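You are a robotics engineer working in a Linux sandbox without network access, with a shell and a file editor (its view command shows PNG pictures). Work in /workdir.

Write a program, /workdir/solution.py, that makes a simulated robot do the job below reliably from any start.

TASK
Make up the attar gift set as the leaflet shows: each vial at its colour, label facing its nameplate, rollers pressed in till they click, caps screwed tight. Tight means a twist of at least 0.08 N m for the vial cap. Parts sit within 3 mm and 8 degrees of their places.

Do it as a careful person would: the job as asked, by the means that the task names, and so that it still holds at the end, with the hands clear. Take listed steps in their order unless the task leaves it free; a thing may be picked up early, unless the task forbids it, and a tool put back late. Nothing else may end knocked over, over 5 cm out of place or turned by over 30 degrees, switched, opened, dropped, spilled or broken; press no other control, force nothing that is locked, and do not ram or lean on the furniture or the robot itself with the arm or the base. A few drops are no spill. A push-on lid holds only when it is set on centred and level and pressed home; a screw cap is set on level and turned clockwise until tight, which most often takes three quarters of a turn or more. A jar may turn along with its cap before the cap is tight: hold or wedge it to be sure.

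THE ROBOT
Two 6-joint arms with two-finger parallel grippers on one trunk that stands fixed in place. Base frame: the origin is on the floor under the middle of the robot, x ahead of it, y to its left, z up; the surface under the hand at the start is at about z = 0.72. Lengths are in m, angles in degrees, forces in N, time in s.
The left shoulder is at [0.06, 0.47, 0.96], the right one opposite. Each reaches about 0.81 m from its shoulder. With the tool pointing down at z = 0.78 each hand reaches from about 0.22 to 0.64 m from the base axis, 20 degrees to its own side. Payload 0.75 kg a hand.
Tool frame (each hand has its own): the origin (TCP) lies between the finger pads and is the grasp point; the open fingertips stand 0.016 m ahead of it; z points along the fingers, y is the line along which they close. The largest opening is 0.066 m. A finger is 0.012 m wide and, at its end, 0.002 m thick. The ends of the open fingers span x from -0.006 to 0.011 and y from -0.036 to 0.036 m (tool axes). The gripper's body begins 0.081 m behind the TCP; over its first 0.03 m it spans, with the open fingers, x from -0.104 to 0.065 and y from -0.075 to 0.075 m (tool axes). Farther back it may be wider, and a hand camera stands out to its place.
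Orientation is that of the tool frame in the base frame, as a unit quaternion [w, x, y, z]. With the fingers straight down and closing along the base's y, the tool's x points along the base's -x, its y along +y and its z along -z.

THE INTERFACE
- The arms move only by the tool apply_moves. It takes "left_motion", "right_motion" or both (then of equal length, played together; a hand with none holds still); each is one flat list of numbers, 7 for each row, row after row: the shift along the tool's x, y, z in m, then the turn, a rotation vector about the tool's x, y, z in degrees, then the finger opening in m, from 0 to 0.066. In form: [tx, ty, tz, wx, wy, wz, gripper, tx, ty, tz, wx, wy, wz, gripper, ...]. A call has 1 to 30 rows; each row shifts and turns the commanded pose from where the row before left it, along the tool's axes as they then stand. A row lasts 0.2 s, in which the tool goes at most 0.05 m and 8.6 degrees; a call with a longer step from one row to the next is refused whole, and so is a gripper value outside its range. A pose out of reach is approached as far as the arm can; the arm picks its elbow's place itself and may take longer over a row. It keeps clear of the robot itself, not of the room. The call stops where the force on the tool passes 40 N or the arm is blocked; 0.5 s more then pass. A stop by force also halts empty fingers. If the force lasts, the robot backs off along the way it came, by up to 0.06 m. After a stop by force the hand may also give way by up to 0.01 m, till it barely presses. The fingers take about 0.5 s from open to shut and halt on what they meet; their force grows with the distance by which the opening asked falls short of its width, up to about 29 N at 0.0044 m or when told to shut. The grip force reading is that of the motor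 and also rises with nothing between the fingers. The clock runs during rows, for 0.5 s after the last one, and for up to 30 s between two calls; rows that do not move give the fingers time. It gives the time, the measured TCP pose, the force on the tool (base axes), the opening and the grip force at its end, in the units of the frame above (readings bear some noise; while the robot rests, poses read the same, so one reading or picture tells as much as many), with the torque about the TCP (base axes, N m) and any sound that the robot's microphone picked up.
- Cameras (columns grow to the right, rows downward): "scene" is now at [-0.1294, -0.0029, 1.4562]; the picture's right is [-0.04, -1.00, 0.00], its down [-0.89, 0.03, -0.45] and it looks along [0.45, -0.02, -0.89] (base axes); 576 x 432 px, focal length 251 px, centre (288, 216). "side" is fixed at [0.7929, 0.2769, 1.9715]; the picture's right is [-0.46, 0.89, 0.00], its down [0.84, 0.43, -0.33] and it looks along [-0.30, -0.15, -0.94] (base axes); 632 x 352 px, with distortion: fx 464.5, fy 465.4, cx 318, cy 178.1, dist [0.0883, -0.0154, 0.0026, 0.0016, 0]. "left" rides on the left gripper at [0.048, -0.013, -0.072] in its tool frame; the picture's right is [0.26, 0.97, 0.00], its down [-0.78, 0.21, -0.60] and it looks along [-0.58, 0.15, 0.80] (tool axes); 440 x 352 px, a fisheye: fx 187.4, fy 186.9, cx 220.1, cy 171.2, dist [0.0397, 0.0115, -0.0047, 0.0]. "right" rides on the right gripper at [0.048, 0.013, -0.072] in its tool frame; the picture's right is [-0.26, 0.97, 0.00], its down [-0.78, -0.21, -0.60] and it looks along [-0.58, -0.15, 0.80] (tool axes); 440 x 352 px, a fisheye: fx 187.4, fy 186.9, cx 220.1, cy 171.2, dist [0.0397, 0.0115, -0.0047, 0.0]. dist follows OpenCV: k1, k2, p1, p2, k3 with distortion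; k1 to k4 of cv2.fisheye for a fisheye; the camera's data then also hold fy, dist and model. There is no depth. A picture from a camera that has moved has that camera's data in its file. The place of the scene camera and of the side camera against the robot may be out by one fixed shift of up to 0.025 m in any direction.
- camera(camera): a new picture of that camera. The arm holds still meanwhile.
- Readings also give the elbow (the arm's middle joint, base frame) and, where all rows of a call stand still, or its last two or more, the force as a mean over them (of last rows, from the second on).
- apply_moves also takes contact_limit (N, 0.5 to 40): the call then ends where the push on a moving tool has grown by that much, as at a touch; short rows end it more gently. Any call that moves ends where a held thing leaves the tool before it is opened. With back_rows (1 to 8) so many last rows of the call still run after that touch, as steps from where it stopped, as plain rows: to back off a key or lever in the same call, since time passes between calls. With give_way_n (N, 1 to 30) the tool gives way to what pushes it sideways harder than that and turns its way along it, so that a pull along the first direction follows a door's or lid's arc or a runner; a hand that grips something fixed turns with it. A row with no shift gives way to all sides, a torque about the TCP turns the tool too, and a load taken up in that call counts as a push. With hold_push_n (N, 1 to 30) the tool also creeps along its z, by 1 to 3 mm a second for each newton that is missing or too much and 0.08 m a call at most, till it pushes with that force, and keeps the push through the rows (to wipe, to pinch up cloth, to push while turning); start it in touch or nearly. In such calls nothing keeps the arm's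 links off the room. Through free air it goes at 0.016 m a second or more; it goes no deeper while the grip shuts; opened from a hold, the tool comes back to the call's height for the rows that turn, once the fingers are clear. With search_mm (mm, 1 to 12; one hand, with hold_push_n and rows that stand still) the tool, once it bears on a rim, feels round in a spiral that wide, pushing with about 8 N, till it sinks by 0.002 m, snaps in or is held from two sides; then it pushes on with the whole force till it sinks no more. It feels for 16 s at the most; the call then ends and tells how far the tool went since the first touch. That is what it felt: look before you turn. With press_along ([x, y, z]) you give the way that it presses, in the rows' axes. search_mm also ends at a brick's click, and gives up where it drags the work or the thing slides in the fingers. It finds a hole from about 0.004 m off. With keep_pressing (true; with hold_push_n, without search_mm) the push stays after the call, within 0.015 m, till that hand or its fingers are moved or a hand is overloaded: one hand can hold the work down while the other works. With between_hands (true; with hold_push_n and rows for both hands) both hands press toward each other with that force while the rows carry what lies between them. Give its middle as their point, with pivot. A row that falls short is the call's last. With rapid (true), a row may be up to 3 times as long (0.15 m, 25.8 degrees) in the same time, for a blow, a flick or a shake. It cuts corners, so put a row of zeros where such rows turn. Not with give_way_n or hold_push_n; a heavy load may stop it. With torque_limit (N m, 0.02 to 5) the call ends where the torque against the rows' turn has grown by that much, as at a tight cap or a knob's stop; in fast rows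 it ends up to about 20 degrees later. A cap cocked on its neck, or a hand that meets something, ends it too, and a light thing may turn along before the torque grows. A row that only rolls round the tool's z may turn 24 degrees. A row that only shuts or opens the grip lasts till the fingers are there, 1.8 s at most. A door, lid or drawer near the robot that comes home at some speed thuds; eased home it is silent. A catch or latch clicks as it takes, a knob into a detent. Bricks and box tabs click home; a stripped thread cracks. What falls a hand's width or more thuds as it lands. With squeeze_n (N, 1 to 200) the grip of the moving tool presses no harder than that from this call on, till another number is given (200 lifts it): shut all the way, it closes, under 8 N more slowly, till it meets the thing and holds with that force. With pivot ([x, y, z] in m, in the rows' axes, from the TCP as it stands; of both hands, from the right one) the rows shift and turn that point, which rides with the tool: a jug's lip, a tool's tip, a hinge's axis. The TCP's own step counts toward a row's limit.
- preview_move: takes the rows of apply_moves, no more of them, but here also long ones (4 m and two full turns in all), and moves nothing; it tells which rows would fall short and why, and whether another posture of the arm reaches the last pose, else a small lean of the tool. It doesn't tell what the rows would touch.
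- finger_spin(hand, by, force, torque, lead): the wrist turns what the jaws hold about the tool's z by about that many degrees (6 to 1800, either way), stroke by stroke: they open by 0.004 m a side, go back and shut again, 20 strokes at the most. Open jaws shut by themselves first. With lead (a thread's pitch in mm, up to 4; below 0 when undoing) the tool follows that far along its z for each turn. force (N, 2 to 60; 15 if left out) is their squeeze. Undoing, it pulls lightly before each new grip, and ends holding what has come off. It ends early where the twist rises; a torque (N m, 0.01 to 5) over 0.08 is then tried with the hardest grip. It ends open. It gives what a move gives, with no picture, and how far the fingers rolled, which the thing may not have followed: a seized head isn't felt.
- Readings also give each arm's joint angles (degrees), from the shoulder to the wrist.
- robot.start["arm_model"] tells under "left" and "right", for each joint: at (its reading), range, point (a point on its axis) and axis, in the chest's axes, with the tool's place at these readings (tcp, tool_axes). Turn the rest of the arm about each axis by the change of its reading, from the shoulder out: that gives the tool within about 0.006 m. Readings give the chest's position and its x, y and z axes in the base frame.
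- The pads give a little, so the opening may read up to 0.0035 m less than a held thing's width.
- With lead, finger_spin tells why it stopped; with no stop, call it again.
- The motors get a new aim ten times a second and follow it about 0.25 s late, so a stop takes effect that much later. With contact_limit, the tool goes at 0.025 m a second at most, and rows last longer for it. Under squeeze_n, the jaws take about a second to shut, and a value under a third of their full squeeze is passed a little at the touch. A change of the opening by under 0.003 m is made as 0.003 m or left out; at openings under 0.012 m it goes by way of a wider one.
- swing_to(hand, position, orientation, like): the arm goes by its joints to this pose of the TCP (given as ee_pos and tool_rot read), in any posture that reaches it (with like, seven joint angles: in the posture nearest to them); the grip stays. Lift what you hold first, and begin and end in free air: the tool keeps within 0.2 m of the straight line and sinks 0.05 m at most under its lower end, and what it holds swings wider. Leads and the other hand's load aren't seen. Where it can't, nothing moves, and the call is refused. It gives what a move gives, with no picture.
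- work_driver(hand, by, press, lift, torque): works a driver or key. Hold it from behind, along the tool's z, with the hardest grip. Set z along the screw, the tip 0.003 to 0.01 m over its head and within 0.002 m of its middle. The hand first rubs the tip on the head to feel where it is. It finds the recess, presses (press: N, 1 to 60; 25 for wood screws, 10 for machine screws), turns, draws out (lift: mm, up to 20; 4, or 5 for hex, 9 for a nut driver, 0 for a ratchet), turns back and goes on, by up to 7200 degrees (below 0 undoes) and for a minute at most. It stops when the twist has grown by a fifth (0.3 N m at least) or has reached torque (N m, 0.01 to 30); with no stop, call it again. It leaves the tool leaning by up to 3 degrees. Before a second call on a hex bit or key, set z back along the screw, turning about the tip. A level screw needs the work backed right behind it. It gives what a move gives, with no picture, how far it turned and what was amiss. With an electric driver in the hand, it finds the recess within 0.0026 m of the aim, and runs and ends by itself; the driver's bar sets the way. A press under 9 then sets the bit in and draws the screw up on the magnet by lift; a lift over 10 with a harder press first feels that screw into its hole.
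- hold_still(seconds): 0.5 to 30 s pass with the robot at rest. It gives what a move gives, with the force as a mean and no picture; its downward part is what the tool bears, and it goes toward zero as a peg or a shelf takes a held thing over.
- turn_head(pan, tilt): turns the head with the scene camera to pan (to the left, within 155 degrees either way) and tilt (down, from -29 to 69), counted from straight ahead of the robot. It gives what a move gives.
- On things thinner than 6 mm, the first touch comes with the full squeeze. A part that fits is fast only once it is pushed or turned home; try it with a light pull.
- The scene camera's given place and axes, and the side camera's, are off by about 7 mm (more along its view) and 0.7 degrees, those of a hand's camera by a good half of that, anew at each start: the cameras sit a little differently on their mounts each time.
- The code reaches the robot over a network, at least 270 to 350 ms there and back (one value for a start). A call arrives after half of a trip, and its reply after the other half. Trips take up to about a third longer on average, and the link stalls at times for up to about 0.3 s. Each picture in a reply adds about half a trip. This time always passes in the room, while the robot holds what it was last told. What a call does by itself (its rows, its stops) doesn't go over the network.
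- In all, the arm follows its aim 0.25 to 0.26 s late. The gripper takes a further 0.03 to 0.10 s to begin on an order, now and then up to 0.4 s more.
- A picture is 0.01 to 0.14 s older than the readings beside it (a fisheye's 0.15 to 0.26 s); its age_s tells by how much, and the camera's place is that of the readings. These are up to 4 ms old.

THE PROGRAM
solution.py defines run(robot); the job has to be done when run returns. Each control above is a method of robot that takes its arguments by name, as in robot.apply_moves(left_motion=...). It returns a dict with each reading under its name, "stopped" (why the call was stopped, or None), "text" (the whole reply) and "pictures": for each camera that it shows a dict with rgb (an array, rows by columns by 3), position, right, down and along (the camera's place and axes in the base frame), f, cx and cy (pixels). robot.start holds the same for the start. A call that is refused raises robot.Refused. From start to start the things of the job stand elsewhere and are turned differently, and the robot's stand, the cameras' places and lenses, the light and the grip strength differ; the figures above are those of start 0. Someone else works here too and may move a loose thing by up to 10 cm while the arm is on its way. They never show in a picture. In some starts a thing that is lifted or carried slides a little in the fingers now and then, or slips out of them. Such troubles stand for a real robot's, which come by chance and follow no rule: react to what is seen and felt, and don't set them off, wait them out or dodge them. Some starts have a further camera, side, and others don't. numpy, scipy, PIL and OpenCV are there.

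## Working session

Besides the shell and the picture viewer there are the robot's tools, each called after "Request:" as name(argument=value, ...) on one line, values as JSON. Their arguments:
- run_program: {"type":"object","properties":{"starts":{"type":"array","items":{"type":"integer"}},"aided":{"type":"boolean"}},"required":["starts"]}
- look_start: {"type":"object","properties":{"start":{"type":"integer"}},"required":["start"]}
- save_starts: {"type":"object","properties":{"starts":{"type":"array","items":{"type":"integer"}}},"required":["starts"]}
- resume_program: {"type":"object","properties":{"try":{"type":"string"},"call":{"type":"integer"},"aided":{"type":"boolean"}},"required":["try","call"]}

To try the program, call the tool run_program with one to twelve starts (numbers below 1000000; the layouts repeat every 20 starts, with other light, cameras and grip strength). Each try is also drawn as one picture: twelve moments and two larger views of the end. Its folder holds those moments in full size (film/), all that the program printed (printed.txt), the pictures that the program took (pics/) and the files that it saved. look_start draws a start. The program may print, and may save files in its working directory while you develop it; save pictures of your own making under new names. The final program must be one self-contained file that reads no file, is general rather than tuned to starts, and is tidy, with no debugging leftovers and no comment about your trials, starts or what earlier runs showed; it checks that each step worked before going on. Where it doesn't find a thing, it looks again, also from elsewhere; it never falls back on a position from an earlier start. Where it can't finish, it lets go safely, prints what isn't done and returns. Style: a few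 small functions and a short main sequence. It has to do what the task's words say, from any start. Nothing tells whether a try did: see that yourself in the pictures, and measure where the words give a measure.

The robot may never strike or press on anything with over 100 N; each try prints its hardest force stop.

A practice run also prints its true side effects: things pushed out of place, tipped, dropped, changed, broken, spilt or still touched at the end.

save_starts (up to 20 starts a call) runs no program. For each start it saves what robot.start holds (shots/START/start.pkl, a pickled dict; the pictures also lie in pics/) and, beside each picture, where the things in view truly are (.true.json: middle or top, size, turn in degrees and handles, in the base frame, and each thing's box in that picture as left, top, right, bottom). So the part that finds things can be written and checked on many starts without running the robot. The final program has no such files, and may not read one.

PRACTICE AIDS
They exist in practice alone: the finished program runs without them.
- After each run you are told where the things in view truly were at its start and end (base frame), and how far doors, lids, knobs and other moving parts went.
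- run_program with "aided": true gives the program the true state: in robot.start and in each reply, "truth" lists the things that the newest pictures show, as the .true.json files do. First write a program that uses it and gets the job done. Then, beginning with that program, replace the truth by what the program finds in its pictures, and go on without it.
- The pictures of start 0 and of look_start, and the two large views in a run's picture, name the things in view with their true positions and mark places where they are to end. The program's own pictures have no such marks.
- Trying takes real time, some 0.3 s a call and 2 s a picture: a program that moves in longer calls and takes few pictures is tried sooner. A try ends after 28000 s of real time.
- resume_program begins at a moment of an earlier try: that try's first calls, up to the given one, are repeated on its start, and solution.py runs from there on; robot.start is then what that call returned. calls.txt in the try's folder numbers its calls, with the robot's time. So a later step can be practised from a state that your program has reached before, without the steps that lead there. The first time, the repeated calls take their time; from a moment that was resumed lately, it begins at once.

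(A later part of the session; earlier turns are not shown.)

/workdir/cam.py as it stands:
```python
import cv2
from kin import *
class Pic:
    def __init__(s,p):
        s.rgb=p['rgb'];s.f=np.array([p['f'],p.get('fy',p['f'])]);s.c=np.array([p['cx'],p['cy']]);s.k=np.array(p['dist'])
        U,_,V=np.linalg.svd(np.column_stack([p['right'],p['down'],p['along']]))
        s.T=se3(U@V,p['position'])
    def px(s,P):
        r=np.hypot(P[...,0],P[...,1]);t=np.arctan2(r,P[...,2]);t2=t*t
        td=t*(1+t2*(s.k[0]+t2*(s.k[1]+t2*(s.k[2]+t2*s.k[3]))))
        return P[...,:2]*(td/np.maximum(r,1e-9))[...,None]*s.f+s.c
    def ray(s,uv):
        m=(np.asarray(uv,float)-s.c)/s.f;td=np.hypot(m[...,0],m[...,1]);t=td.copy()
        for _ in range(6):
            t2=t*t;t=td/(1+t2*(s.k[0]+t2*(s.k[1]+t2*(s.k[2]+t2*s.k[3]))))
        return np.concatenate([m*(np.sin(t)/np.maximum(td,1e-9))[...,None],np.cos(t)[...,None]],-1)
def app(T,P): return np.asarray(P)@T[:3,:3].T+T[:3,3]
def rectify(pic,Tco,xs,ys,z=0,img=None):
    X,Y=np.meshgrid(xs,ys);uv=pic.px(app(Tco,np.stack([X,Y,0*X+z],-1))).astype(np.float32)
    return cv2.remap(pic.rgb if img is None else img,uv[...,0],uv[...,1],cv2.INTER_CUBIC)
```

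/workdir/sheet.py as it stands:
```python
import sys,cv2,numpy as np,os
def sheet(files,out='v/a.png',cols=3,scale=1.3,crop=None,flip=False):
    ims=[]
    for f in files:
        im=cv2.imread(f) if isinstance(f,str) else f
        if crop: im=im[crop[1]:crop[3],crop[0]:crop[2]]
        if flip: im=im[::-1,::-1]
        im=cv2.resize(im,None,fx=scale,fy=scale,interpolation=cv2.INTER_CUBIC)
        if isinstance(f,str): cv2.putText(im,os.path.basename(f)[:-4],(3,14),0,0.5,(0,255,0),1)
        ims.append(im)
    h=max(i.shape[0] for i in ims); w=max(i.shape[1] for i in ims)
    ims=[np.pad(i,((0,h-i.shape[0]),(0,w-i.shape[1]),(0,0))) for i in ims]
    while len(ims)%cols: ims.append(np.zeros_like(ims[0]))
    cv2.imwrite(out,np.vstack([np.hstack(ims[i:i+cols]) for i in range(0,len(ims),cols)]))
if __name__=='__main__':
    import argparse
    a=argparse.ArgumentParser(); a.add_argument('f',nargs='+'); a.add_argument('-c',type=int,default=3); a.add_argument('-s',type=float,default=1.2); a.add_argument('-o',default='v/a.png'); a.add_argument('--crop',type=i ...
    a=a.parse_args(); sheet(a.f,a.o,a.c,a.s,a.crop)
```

View /workdir/v/a.png

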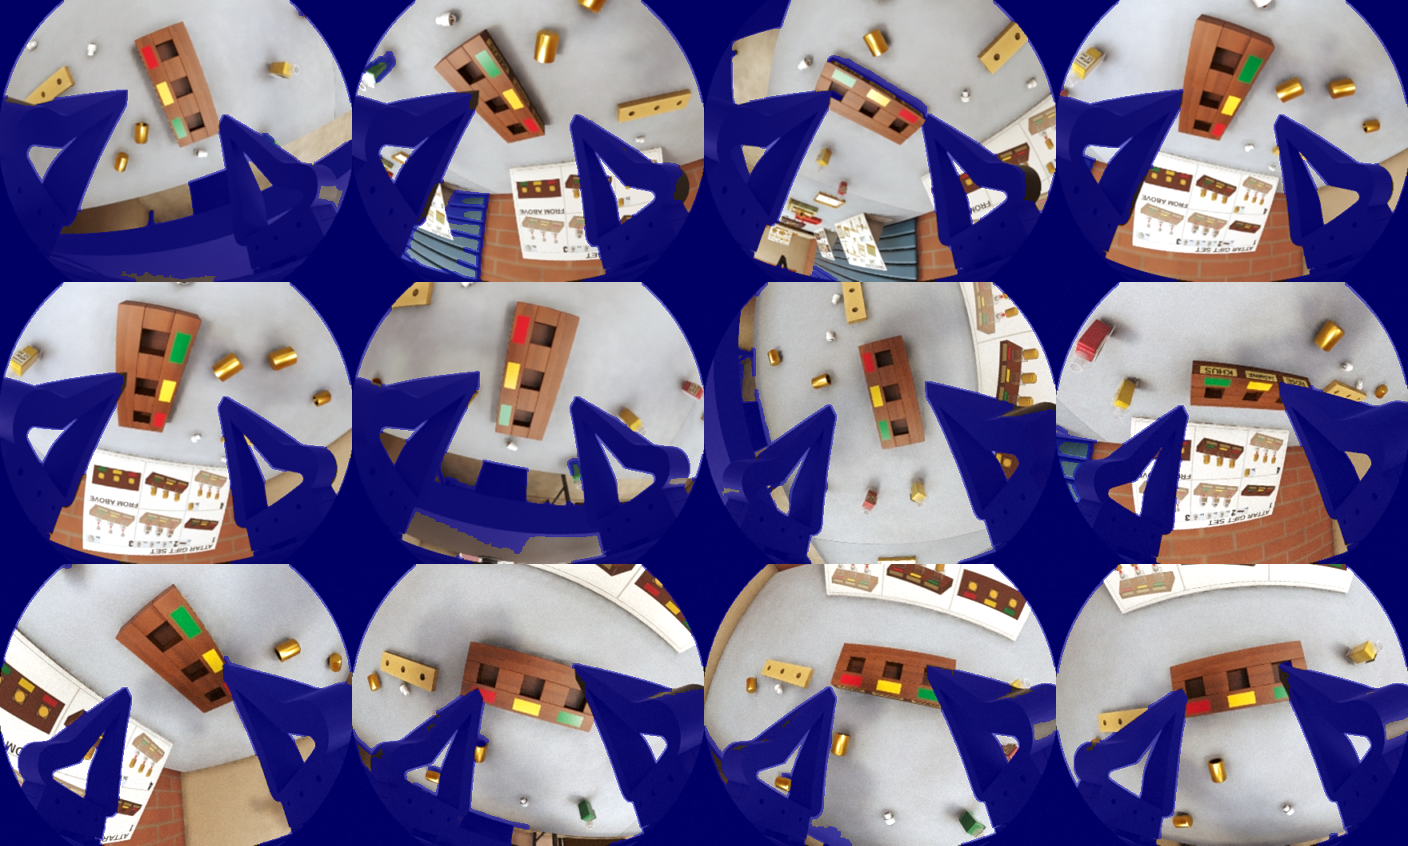

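```bash
cd /workdir && ls && cat src/a_geometry.py && cat src/b_camera.py && cat dev.py
```

```text
ba.py
cam.py
dev.py
devarm.py
err.py
exp.py
fits.pkl
fitstand.py
geo.py
kin.py
mont.py
pics
runs
sheet.py
shots
show_truth.py
solution.py
src
start0
v
"""Makes up the attar gift set: vials into the stand, rollers into the vials, caps screwed on."""
from dataclasses import dataclass

import cv2
import numpy as np
from scipy.optimize import least_squares
from scipy.spatial.transform import Rotation

# ---------------------------------------------------------------- geometry and kinematics
MM, DEG = 0.001, np.pi / 180
UP = np.array([0.0, 0.0, 1.0])
TABLE = 0.72
SHOULDER = {"left": np.array([0.06, 0.47, 0.96]), "right": np.array([0.06, -0.47, 0.96])}
UPPER_ARM, ARM_BEND, FOREARM, HAND = np.hypot(0.3, 0.06), np.arctan2(0.06, 0.3), 0.3, 0.1997
JOINT_MIN = np.array([-120, -95, 30, -165, 13, -169]) * DEG
JOINT_MAX = np.array([120, 65, 170, 165, 120, 169]) * DEG


def rot_y(a):
    return np.array([[np.cos(a), 0, np.sin(a)], [0, 1, 0], [-np.sin(a), 0, np.cos(a)]])


def rot_z(a):
    return np.array([[np.cos(a), -np.sin(a), 0], [np.sin(a), np.cos(a), 0], [0, 0, 1]])


def pose(position=(0, 0, 0), rotation=np.eye(3)):
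    result = np.eye(4)
    result[:3, :3], result[:3, 3] = rotation, position
    return result


def inverse(T):
    return pose(-T[:3, :3].T @ T[:3, 3], T[:3, :3].T)


def apply(T, points):
    return np.asarray(points) @ T[:3, :3].T + T[:3, 3]


def shifted(T, shift):
    return pose(T[:3, 3] + shift, T[:3, :3])


def from_vector(v):
    """Pose from a shift and a rotation vector."""
    return pose(v[:3], cv2.Rodrigues(np.array(v[3:6], float))[0])


def to_vector(T):
    return np.r_[T[:3, 3], Rotation.from_matrix(T[:3, :3]).as_rotvec()]


def unit(v):
    return v / np.maximum(np.linalg.norm(v, axis=-1, keepdims=True), 1e-12)


def wrap(angle, period=2 * np.pi):
    return (angle + period / 2) % period - period / 2


def heading(v):
    return np.arctan2(v[1], v[0])


def leaning(position, azimuth, lean, camera_above=False):
    """Tool pose that points down, leaning toward an azimuth, with the fingers closing level."""
    return pose(position, rot_z(azimuth) @ rot_y(np.pi - lean) @ rot_z(np.pi * camera_above))


def chain(hand, q):
    """The elbow, the wrist, the joint axes and the tool pose at joint angles q."""
    turret = rot_z(q[0])
    elbow = SHOULDER[hand] + UPPER_ARM * (turret @ rot_y(q[1] + ARM_BEND))[:, 2]
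    forearm = turret @ rot_y(q[1] + q[2]) @ rot_z(q[3])
    wrist = elbow + FOREARM * forearm[:, 2]
    tool = forearm @ rot_y(q[4]) @ rot_z(q[5])
    axes = np.array([UP, turret[:, 1], turret[:, 1], forearm[:, 2], forearm[:, 1], tool[:, 2]])
    return elbow, wrist, axes, pose(wrist + HAND * tool[:, 2], tool)


def forward(hand, q):
    return chain(hand, q)[3]


def jacobian(hand, q):
    elbow, wrist, axes, tool = chain(hand, q)
    origins = np.array([SHOULDER[hand], SHOULDER[hand], elbow, wrist, wrist, wrist])
    return np.hstack([np.cross(axes, tool[:3, 3] - origins), axes]).T


def solve_joints(hand, T):
    """Joint angles for a tool pose, or None where it is out of reach."""
    wrist = T[:3, 3] - HAND * T[:3, 2] - SHOULDER[hand]
    cosine = (wrist @ wrist - UPPER_ARM ** 2 - FOREARM ** 2) / (2 * UPPER_ARM * FOREARM)
    if abs(cosine) > 1:
        return None
    bend = np.arccos(cosine)
    lift = (np.arctan2(np.hypot(wrist[0], wrist[1]), wrist[2])
            - np.arctan2(FOREARM * np.sin(bend), UPPER_ARM + FOREARM * cosine))
    W = (rot_z(heading(wrist)) @ rot_y(lift + bend)).T @ T[:3, :3]
    return np.array([heading(wrist), lift - ARM_BEND, bend + ARM_BEND, np.arctan2(W[1, 2], W[0, 2]),
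                     np.arccos(np.clip(W[2, 2], -1, 1)), np.arctan2(W[2, 1], -W[2, 0])])


def read_pose(reply, hand):
    rotation = Rotation.from_quat(np.roll(reply[hand + "_tool_rot"], -1))
    return pose(reply[hand + "_ee_pos"], rotation.as_matrix())


def read_joints(reply, hand):
    """The joint readings, with their rounding made up from the finer reading of the tool's pose."""
    q = np.delete(reply[hand + "_joint angles"], 2) * DEG
    if hand == "left":
        q *= [-1, 1, 1, -1, 1, -1]
    read, model = read_pose(reply, hand), forward(hand, q)
    gap = np.r_[read[:3, 3] - model[:3, 3], to_vector(read @ inverse(model))[3:]]
    J, noise = jacobian(hand, q), np.diag(np.repeat([0.1 * MM, 0.1 * DEG], 3) ** 2)
    return q + J.T @ np.linalg.solve(J @ J.T + noise / (0.035 * DEG) ** 2, gap)


# ---------------------------------------------------------------- pictures and outline fitting
class Picture:
    """A hand camera's picture in linear light, scaled so that the table top reads (1, 1, 1)."""

    def __init__(self, shot, camera_pose):
        self.pose = camera_pose
        self.focal = np.array([shot["f"], shot["fy"]])
        self.centre = np.array([shot["cx"], shot["cy"]])
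        self.lens = np.r_[shot["dist"][::-1], 1.0]
        light = (shot["rgb"].astype(np.float32) / 255) ** 2.2
        grid = np.mgrid[0.26:0.6:0.008, -0.36:0.44:0.008, TABLE:TABLE + 1:2].reshape(3, -1).T
        seen = self.sample(light, grid)
        seen = seen[(seen.min(1) > 0.06) & (seen.min(1) > 0.4 * seen.max(1))]
        self.light = light / (np.median(seen, 0) if len(seen) > 30 else np.float32(0.45))
        smooth = cv2.GaussianBlur(self.light, (0, 0), 1)
        black = (smooth.max(2) < 0.3) & (smooth.max(2) < 1.7 * smooth.min(2) + 0.012)
        _, label, stats, _ = cv2.connectedComponentsWithStats(black.astype(np.uint8))
        robot = (stats[:, cv2.CC_STAT_AREA] > 2000)[label] & black
        self.free = 1 - cv2.dilate(robot.astype(np.uint8), np.ones((5, 5))).astype(np.float32)

    @property
    def eye(self):
        return self.pose[:3, 3]

    def pixels(self, points):
        local = apply(inverse(self.pose), points)
        radius = np.maximum(np.hypot(local[..., 0], local[..., 1]), 1e-9)
        angle = np.arctan2(radius, local[..., 2])
        scale = angle * np.polyval(self.lens, np.minimum(angle, 1.5) ** 2) / radius
        return local[..., :2] * scale[..., None] * self.focal + self.centre

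    def rays(self, pixels):
        flat = (np.asarray(pixels, float) - self.centre) / self.focal
        angle = bent = np.maximum(np.linalg.norm(flat, axis=-1, keepdims=True), 1e-9)
        for _ in range(6):
            angle = bent / np.polyval(self.lens, angle ** 2)
        return np.concatenate([flat * np.sin(angle) / bent, np.cos(angle)], -1) @ self.pose[:3, :3].T

    def on_level(self, pixels, height):
        rays = self.rays(pixels)
        return self.eye + rays * ((height - self.eye[2]) / np.minimum(rays[..., 2:], -1e-3))

    def sample(self, image, points):
        return lookup(image, self.pixels(points))


def lookup(image, pixels, how=cv2.INTER_LINEAR):
    """Values of an image at any array of pixel positions; zero outside it."""
    flat = pixels.reshape(-1, 2).astype(np.float32)
    padded = np.pad(flat, ((0, -len(flat) % 512 + 512), (0, 0))).reshape(-1, 512, 2)
    values = cv2.remap(image, padded, None, how).reshape((-1,) + image.shape[2:])
    return values[:len(flat)].reshape(pixels.shape[:-1] + image.shape[2:])


def box(x, y, z):
    """Corners of a box whose ranges are given in mm."""
    return np.array([[a, b, c] for a in x for b in y for c in z]) * MM


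def lathe(*rings):
    """Points on circles about z, each given as (radius, z) in mm."""
    a = np.linspace(0, 2 * np.pi, 36, endpoint=False)
    return np.vstack([np.c_[r * np.cos(a), r * np.sin(a), np.full(36, z)] for r, z in rings]) * MM


def silhouette(corners, eye):
    """Those corners of a convex body that make its outline from the eye, clockwise as seen."""
    along = unit(corners.mean(0) - eye)
    right = unit(np.cross(along, np.eye(3)[np.argmin(abs(along))]))
    rays = corners - eye
    flat = np.c_[rays @ right, rays @ np.cross(along, right)] / np.maximum(rays @ along, 1e-3)[:, None]
    return corners[cv2.convexHull((flat * 1000).astype(np.float32), returnPoints=False)[:, 0]]


def covered(points, corners, eye, margin=0.0):
    """Which points lie within a convex body's outline, widened by an angle."""
    ring = silhouette(corners, eye) - eye
    inward = unit(np.cross(ring, np.roll(ring, -1, 0)))
    return (unit(points - eye) @ inward.T).min(-1) > -margin


def outline(corners, eye, spacing=0.011):
    """Points and directions along a convex body's outline, about two pixels apart."""
    ring = silhouette(corners, eye)
    step = np.roll(ring, -1, 0) - ring
    length = np.linalg.norm(unit(ring + step - eye) - unit(ring - eye), axis=1)
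    ends = np.cumsum(length)
    at = np.linspace(0, ends[-1], max(int(ends[-1] / spacing), 8), endpoint=False) + 0.1 * spacing
    side = np.minimum(np.searchsorted(ends, at), len(ring) - 1)
    share = 1 - (ends[side] - at) / np.maximum(length[side], 1e-9)
    return ring[side] + share[:, None] * step[side], unit(step[side])


def model_edges(pieces, eye, blockers=()):
    """Visible outline points of a model: (corners, colour step going out, solid) for each piece."""
    rows = []
    for corners, step, solid in pieces:
        points, along = outline(corners, eye)
        keep = np.ones(len(points), bool)
        for other in [p[0] for p in pieces if solid and p[2] and p[0] is not corners] + list(blockers):
            keep &= ~covered(points, other, eye, 0.004)
        rows.append(np.c_[points, along, np.tile(step, (len(points), 1))][keep])
    return np.split(np.vstack(rows), 3, axis=1)


def find_edges(picture, points, along, step, reach):
    """For each model point: the nearest fitting edge, its normal, whether found, whether in view."""
    at = picture.pixels(points)
    tangent = unit(picture.pixels(points + 1e-4 * along) - at)
    normal = np.c_[tangent[:, 1], -tangent[:, 0]]
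    offsets = np.arange(-reach - 1, reach + 1.01, 0.25)
    line = at[:, None] + offsets[:, None] * normal[:, None]
    profile = sum(lookup(picture.light, line + k * tangent[:, None], cv2.INTER_CUBIC) for k in (-1, 0, 1)) / 3
    change, offsets = profile[:, 6:] - profile[:, :-6], offsets[3:-3]
    signed = (change * unit(step)[:, None]).sum(2)
    slope = np.where(step.any(1)[:, None], signed, np.linalg.norm(change, axis=2))
    contrast = slope / (profile[:, 3:-3].mean(2) + 0.15)
    free = lookup(picture.free, line)[:, 3:-3] > 0.99
    best = np.argmax(np.minimum(contrast, 0.5 + 0.3 * contrast) * free * np.exp(-0.5 * (offsets / reach) ** 2), 1)
    row = np.arange(len(at))
    for _ in range(4):
        best = np.clip(best, 1, len(offsets) - 2)
        best = best + np.argmax([slope[row, best + k] for k in (-1, 0, 1)], 0) - 1
    best = np.clip(best, 1, len(offsets) - 2)
    before, peak, after = (slope[row, best + k] for k in (-1, 0, 1))
    offset = offsets[best] + 0.125 * (before - after) / np.minimum(before - 2 * peak + after, -1e-9)
    in_view = free[:, len(offsets) // 2]
    found = in_view & free[row, best] & (peak >= np.maximum(before, after)) & (contrast[row, best] > 0.07)
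    return at + offset[:, None] * normal, normal, found, in_view


@dataclass
class Fit:
    pose: np.ndarray
    score: float
    count: int
    information: np.ndarray


def fit_outline(pictures, pieces, start, sigma, reaches=(6, 4, 3, 2, 2), blockers=()):
    """Moves a model until its outline lies on the pictures' edges.

    sigma is how far the start may be off, in mm and degrees along the model's axes.
    """
    prior = np.diag(1 / (np.array(sigma) * np.repeat([MM, DEG], 3)) ** 2)
    T, information, misses, visible = start, prior, np.zeros(0), 0
    for reach in reaches:
        slopes, misses, visible = [], [], 0
        for picture in pictures:
            local = inverse(T)
            points, along, step = model_edges(pieces, apply(local, picture.eye), [apply(local, b) for b in blockers])
            edge, normal, found, in_view = find_edges(picture, apply(T, points), along @ T[:3, :3].T, step, reach)
            moved = [picture.pixels(apply(T @ from_vector(v), points)) for v in np.eye(7, 6) * 1e-5]
            gaps = np.array([((edge - m) * normal).sum(1)[found] for m in moved]).T
            slopes.append((gaps[:, 6:] - gaps[:, :6]) / 1e-5)
            misses.append(gaps[:, 6])
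            visible += in_view.sum()
        slopes, misses, change = np.vstack(slopes), np.concatenate(misses), np.zeros(6)
        drift = to_vector(inverse(start) @ T)
        for scale in reach * np.array([1, 0.5, 0.3, 0.2, 0.2]):
            weight = 1 / (1 + ((misses - slopes @ change) / scale) ** 2) / (0.3 * reach) ** 2
            information = slopes.T @ (weight[:, None] * slopes)
            change = np.linalg.solve(information + prior, slopes.T @ (weight * misses) - prior @ drift)
        T, misses = T @ from_vector(change), misses - slopes @ change
    count = int((abs(misses) < 0.7).sum())
    return Fit(T, count / max(visible, 1), count, information)

import glob,pickle,sys
for _f in sorted(glob.glob('/workdir/src/[a-y]_*.py')): exec(compile(open(_f).read(),_f,'exec'))
from sheet import sheet
np.set_printoptions(precision=2,suppress=True,linewidth=200)
def given_pose(p):
    U,_,V=np.linalg.svd(np.column_stack([p['right'],p['down'],p['along']])); return pose(p['position'],U@V)
def show(pic,gain=0.55): return (np.clip(pic.light*gain,0,1)**(1/2.2)*255).astype(np.uint8)[:,:,::-1].copy()
def draw(im,uv,s,col=(0,0,255),off=(0,0)):
    for u in np.asarray(uv).reshape(-1,2): cv2.circle(im,(int(((u[0]-off[0]+.5)*s-.5)*16),int(((u[1]-off[1]+.5)*s-.5)*16)),14,col,-1,cv2.LINE_AA,4)
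def zoom(pic,centre,half=50,s=4,pts=(),gain=0.55):
    c=np.round(centre).astype(int);off=c-half
    im=np.pad(show(pic,gain),((400,400),(400,400),(0,0)));o=np.clip(off+400,0,[im.shape[1]-2*half,im.shape[0]-2*half]);im=im[o[1]:o[1]+2*half,o[0]:o[0]+2*half]
    im=cv2.resize(im,None,fx=s,fy=s,interpolation=cv2.INTER_CUBIC)
    for k,uv in enumerate(pts): draw(im,uv,s,[(255,0,0),(0,0,255),(0,160,0),(255,0,255)][k%4],off)
    return im
```

```bash
cd /workdir && cat devarm.py && cat exp.py && cat fitstand.py && cat ba.py && cat sheet.py && ls runs/* | head -50
```

```text
import pickle
np.set_printoptions(precision=2,suppress=True,linewidth=200)
LOG=[]
LO=np.radians([-175,-104,2,-175,-105,-175]);HI=np.radians([175,70,178,175,126,175])
def tool(p,az,tilt,flip=False):
    """tool leaning by tilt so that it points toward azimuth az; flip: small camera on the upper side"""
    R=Rz(np.radians(az))@Ry(np.radians(180-tilt))
    return se3(R@Rz(np.pi) if flip else R,p)
class Arm:
    def __init__(s,robot,h):
        s.robot=robot;s.h=h;s.r=robot.start
        s.qc=ik(h,read(robot.start,h)); s.g=0.066
    def meas(s):
        qj=canon(s.h,s.r[s.h+'_joint angles']); T=read(s.r,s.h)
        q=ik(s.h,T,qj[4]<0)
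        return qj if q is None or np.abs(q-qj).max()>0.01 else q
    def rows(s,q0,q1,lin=0.035,ang=7.5,n=1):
        while True:
            Ts=[fk(s.h,q0+(q1-q0)*k/n) for k in range(n+1)]
            D=[inv(a)@b for a,b in zip(Ts,Ts[1:])]
            rows=[list(d[:3,3])+list(np.degrees(Rot.from_matrix(d[:3,:3]).as_rotvec()))+[s.g] for d in D]
            if max(np.linalg.norm(r[:3]) for r in rows)<=lin and max(np.linalg.norm(r[3:6]) for r in rows)<=ang and np.abs(q1-q0).max()/n<0.2: return rows
            n+=1
    def go(s,q,g=None,tag='',still=0,n=1,**kw):
        if g is not None: s.g=g
        rows=s.rows(s.qc,q,n=n)+[[0]*6+[s.g]]*still
        for i in range(0,len(rows),30):
            s.r=s.robot.apply_moves(**{s.h+'_motion':[float(x) for r in rows[i:i+30] for x in r]},**kw)
        dq=q-s.qc; s.qc=q.copy()
        LOG.append(('move',s.h,tag,q.copy(),s.r))
        extra=[l for l in s.r['text'].split('\n') if not l.startswith(('t:','left_','right_','chest','head','left joints','right joints'))]
        print(s.h,tag,'t',s.r['t'],'dq',np.degrees(dq),'lag',np.degrees(q-s.meas()),s.r[s.h+'_contact_force'],s.r[s.h+'_opening'],extra or '')
        return s.r
    def cam(s,tag=''):
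        r=s.robot.camera(camera=s.h); LOG.append(('cam',s.h,tag,s.qc.copy(),s.r,r)); return r
import io,contextlib
def quat(T):
    q=Rot.from_matrix(T[:3,:3]).as_quat();return [float(q[3]),float(q[0]),float(q[1]),float(q[2])]
def run(robot):
    with open('out.txt','w') as f, contextlib.redirect_stdout(f): main(robot)
def main(robot):
    arms={h:Arm(robot,h) for h in('left','right')}
    LOG.append(('start',robot.start))
    for h,T in (('right',tool([0.38,-0.47,1.0],0,0)),('left',tool([0.45,0.05,0.83],-60,40,True))):
        a=arms[h];q=ik(h,T)
        a.r=robot.swing_to(hand=h,position=[float(x) for x in T[:3,3]],orientation=quat(T));a.qc=q
        print(a.r['text']);print(np.degrees(q),np.degrees(q-a.meas()))
    for i in range(3):
        a.r=robot.hold_still(seconds=3);print('hold',np.degrees(q-a.meas()))
    for j in range(6):
        for d in [0.3]*6+[-0.3]*10+[0.3]*4:
            e=np.zeros(6);e[j]=np.radians(d)*(1 if j==1 else 0.6); a.go(a.qc+e,tag=f'j{j}')
    for k in range(3):
        a.go(a.qc+np.radians([0,2,0,0,0,0])*(-1)**k,tag='big')
        for i in range(3): a.go(a.qc,tag='still')
    pickle.dump(LOG,open('log.pkl','wb'))
import pickle,numpy as np,sys
from cam import *
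from scipy.optimize import least_squares
from scipy import ndimage as ndi
G0=dict(hx=0.088,yb=0.0358,yf=0.0358,pitch=0.056,ph=0.0127,px=0.01615,py0=-0.0178,py1=-0.032,pz=0.0006)
def segs(G):
    S=[]
    def rect(x0,x1,y0,y1,z,kind):
        c=[(x0,y0),(x1,y0),(x1,y1),(x0,y1)]
        for i in range(4): S.append((np.array([*c[i],z]),np.array([*c[(i+1)%4],z]),kind))
    rect(-G['hx'],G['hx'],-G['yf'],G['yb'],0,0)
    for i in(-1,0,1):
        x=i*G['pitch'];rect(x-G['ph'],x+G['ph'],-G['ph'],G['ph'],0,1);rect(x-G['px'],x+G['px'],G['py1'],G['py0'],G['pz'],2)
    return S
N=[max(3,int(np.linalg.norm(a-b)/0.003)) for a,b,k in segs(G0)]
def model(G):
    P=[];D=[];K=[]
    for (a,b,k),n in zip(segs(G),N):
        L=np.linalg.norm(b-a);u=np.linspace(0.002/L,1-0.002/L,n)
        P.append(a+u[:,None]*(b-a));D.append(np.tile((b-a)/L,(n,1)));K+=[k]*n
    return np.vstack(P),np.vstack(D),np.array(K)
def dT(x): return se3(Rot.from_rotvec(x[:3]).as_matrix(),x[3:6])
def search(pic,img,dark,T,P,D,R):
    uv=pic.px(app(T,P));t=pic.px(app(T,P+D*1e-4))-uv;t/=np.linalg.norm(t,axis=1)[:,None];n=np.stack([t[:,1],-t[:,0]],1)
    s=np.arange(-R-1,R+1.01,0.25)
    g=(uv[:,None]+s[None,:,None]*n[:,None]).astype(np.float32)
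    pr=sum(cv2.remap(img,*(g+np.float32(k)*t[:,None].astype(np.float32)).transpose(2,0,1),cv2.INTER_CUBIC) for k in(-1,0,1))/3
    dk=cv2.remap(dark,g[...,0],g[...,1],cv2.INTER_NEAREST,borderValue=1)
    gr=np.linalg.norm(pr[:,4:]-pr[:,:-4],axis=2);ss=s[2:-2]
    sc=gr*np.exp(-0.5*(ss/R)**2)*(dk[:,2:-2]==0)
    i=np.clip(sc.argmax(1),1,len(ss)-2);r=np.arange(len(i))
    a,b,c=gr[r,i-1],gr[r,i],gr[r,i+1]
    ok=(b>=a)&(b>=c)&(b>10)&(dk[:,len(s)//2]==0)&(dk[r,i+2]==0)
    off=ss[i]+0.25*0.5*(a-c)/np.minimum(a-2*b+c,-1e-6)
    return uv+off[:,None]*n,n,ok
def darkmask(pic):
    im=cv2.GaussianBlur(pic.rgb,(0,0),1).astype(float)
    d=((im.max(2)<75)&(im[...,0]-im[...,2]<0.45*im[...,0]+3)).astype(np.uint8)
    n,lab,st,_=cv2.connectedComponentsWithStats(d)
    d=(st[:,4]>1500)[lab]&(lab>0)
    return cv2.dilate(d.astype(np.uint8),np.ones((5,5)))
def coarse(pic,T):
    res=0.001;xs=np.arange(-0.13,0.13,res);ys=np.arange(-0.08,0.08,res)
    im=rectify(pic,T,xs,ys).astype(np.float32)
    wood=((im[...,0]>1.25*im[...,2]+8)|(im[...,1]>1.15*im[...,0])).astype(np.float32)
    dk=rectify(pic,T,xs,ys,img=darkmask(pic))>0
    f=np.where(dk,0,wood*2-1).astype(np.float32)
    best=None
    for a in np.arange(-8,8.1,1):
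        X,Y=np.meshgrid(np.arange(-0.1,0.1,res),np.arange(-0.05,0.05,res));c,s=np.cos(np.radians(a)),np.sin(np.radians(a))
        t=((abs(c*X+s*Y)<0.088)&(abs(-s*X+c*Y)<0.035)).astype(np.float32)*2-1
        m=cv2.matchTemplate(f,t,cv2.TM_CCORR);_,v,_,l=cv2.minMaxLoc(m)
        if best is None or v>best[0]: best=(v,a,l)
    v,a,l=best
    return T@se3(Rz(np.radians(a)),[xs[l[0]]+0.1,ys[l[1]]+0.05,0])
def fit(pic,T,G,Rs=(8,6,4,3,2,2)):
    img=pic.rgb.astype(np.float32);dark=darkmask(pic);P,D,K=model(G)
    for R in Rs:
        m,n,ok=search(pic,img,dark,T,P,D,R)
        f=lambda x:np.r_[((pic.px(app(T@dT(x),P[ok]))-m[ok])*n[ok]).sum(1),x[:3]*5]
        r=least_squares(f,np.zeros(6),loss='cauchy',f_scale=R/6,x_scale=[1,1,1,.1,.1,.1]);T=T@dT(r.x)
    return T,m,n,ok,r.fun[:-3]
if __name__=='__main__':
    out=[]
    for s in (0,7,9):
        L=pickle.load(open(f'runs/004_start{s}/log.pkl','rb'))
        t=[t for t in L[0][1]['truth'] if 'stand' in t['name']][0]
        S=se3(Rz(np.radians(t['yaw'])),[*t['centre'][:2],0.744])
        for l in L:
            if l[0]=='cam':
                p=Pic(l[5]['pictures'][l[1]]);T=coarse(p,inv(p.T)@S)
                T,m,n,ok,res=fit(p,T,G0)
                out.append(dict(s=s,h=l[1],tag=l[2],qc=l[3],r=l[4],pic=p,T=T,S=S,m=m,n=n,ok=ok,res=res))
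        print(s,[(o['ok'].sum(),round(np.median(abs(o['res'])),2)) for o in out if o['s']==s and o['tag']==''].__repr__().replace('np.int64','').replace('np.float64',''))
    pickle.dump(out,open('fits.pkl','wb'))
from fitstand import *
np.set_printoptions(precision=2,suppress=True,linewidth=220)
out=pickle.load(open('fits.pkl','rb'))
def qmeas(r,h):
    qj=canon(h,r[h+'_joint angles']);q=ik(h,read(r,h),qj[4]<0)
    return qj if q is None or np.abs(q-qj).max()>0.004 else q
def chain(h,q):
    """joint origins and axes"""
    R=Rz(q[0]);O=[SH[h],SH[h]];A=[UP,R[:,1]]
    p=SH[h]+R@Ry(q[1]+A1)@[0,0,L1];O.append(p);A.append(R[:,1])
    R=R@Ry(q[1]+q[2]);w=p+R@[0,0,L2];O+=[w,w,w];A.append(R[:,2]);R=R@Rz(q[3]);A.append(R[:,1]);R=R@Ry(q[4]);A.append(R[:,2])
    return np.array(O),np.array(A),R@Rz(q[5])
def grav(h,q):
    O,A,R=chain(h,q)
    C=[(1,0.8,(O[1]+O[2])/2+(O[2]-O[1])*0.2),(2,0.32,O[2]+(O[3]-O[2])*0.35),(3,0.41,O[2]+(O[3]-O[2])*0.85),(4,0.115,O[3]+R[:,2]*0.047),(5,0.6,O[3]+R@[-0.012,0,0.105])]
    return np.array([sum(A[j]@np.cross(c-O[j],[0,0,-9.81*m]) for k,m,c in C if k>=j) for j in range(6)])
P,D,K=model(G0)
import sys
mode=sys.argv[1]
def pred(o,x):
    q=o['q']+np.radians(x[:6])
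    if 'g' in mode: q=q+np.radians(x[12:18])*o['tau']
    if 'b' in mode: q=q+np.radians(x[18:24])*np.tanh(o['tau']/0.03)
    return inv(fk(o['h'],q)@o['X']@dT(np.r_[np.radians(x[6:9]),x[9:12]*1e-3]))@o['S']@dT(np.r_[0,0,np.radians(x[24]),x[25:27]*1e-3,0])
def proj(o,x,Pp):
    p=o['pic'];uv=p.px(app(pred(o,x),Pp))
    if 'i' in mode: uv=(uv-p.c)*(1+x[27]*1e-2)+p.c+x[28:30]
    return uv
sig=np.r_[[2]*6,[.5]*3,[4]*3,[1]*6,[1]*6,0.3,0.3,0.3,2,3,3]
for s in (0,7,9):
  for h in ('left','right'):
    O=[o for o in out if o['s']==s and o['h']==h and o['tag']=='']
    X=[inv(read(o['r'],h))@o['pic'].T for o in O];Xm=se3(Rot.from_matrix([x[:3,:3] for x in X]).mean().as_matrix(),np.mean([x[:3,3] for x in X],0))
    for o in O: o['q']=qmeas(o['r'],h);o['X']=Xm;o['tau']=grav(h,o['q'])
    def f0(x):
        rs=[]
        for o in O:
            E=inv(o['T'])@pred(o,x);rs+=[np.degrees(Rot.from_matrix(E[:3,:3]).as_rotvec())/0.5,E[:3,3]*1e3/1.5]
        return np.concatenate(rs+[x/sig])
    x=least_squares(f0,np.zeros(30),loss='cauchy').x
    for o in O: o['T'],o['m'],o['n'],o['ok'],o['res']=fit(o['pic'],pred(o,x),G0,(4,3,2,2))
    def f(x): return np.concatenate([((proj(o,x,P[o['ok']])-o['m'][o['ok']])*o['n'][o['ok']]).sum(1) for o in O]+[x/sig*0.5])
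    r=least_squares(f,x,loss='soft_l1',f_scale=0.3,max_nfev=30);x=r.x
    print(s,h,'off',x[:6],'cam',x[6:12],'g',x[12:18],'b',x[18:24],'i',x[27:],'med',np.median(abs(r.fun)).round(3), np.round(np.mean([np.median(abs(o['res'])) for o in O]),3))
    E=[inv(o['T'])@pred(o,x) for o in O]
    print('    resid mm',np.array([np.linalg.norm(e[:3,3]) for e in E])*1e3)
import sys,cv2,numpy as np,os
def sheet(files,out='v/a.png',cols=3,scale=1.3,crop=None,flip=False):
    ims=[]
    for f in files:
        im=cv2.imread(f) if isinstance(f,str) else f
        if crop: im=im[crop[1]:crop[3],crop[0]:crop[2]]
        if flip: im=im[::-1,::-1]
        im=cv2.resize(im,None,fx=scale,fy=scale,interpolation=cv2.INTER_CUBIC)
        if isinstance(f,str): cv2.putText(im,os.path.basename(f)[:-4],(3,14),0,0.5,(0,255,0),1)
        ims.append(im)
    h=max(i.shape[0] for i in ims); w=max(i.shape[1] for i in ims)
    ims=[np.pad(i,((0,h-i.shape[0]),(0,w-i.shape[1]),(0,0))) for i in ims]
    while len(ims)%cols: ims.append(np.zeros_like(ims[0]))
    cv2.imwrite(out,np.vstack([np.hstack(ims[i:i+cols]) for i in range(0,len(ims),cols)]))
if __name__=='__main__':
    import argparse
    a=argparse.ArgumentParser(); a.add_argument('f',nargs='+'); a.add_argument('-c',type=int,default=3); a.add_argument('-s',type=float,default=1.2); a.add_argument('-o',default='v/a.png'); a.add_argument('--crop',type=int,nargs=4)
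    a=a.parse_args(); sheet(a.f,a.o,a.c,a.s,a.crop)
runs/002_start5:
pics

runs/003_start0:
calls.txt
film
film.png
log.pkl
pics
printed.txt
solution.py

runs/004_start0:
calls.txt
film
film.png
log.pkl
pics
printed.txt
solution.py

runs/004_start7:
calls.txt
film
film.png
log.pkl
pics
printed.txt
solution.py

runs/004_start9:
calls.txt
film
film.png
log.pkl
pics
printed.txt
solution.py

runs/005_start7:
calls.txt
film
film.png
log.pkl
out.txt
pics
printed.txt
solution.py
```

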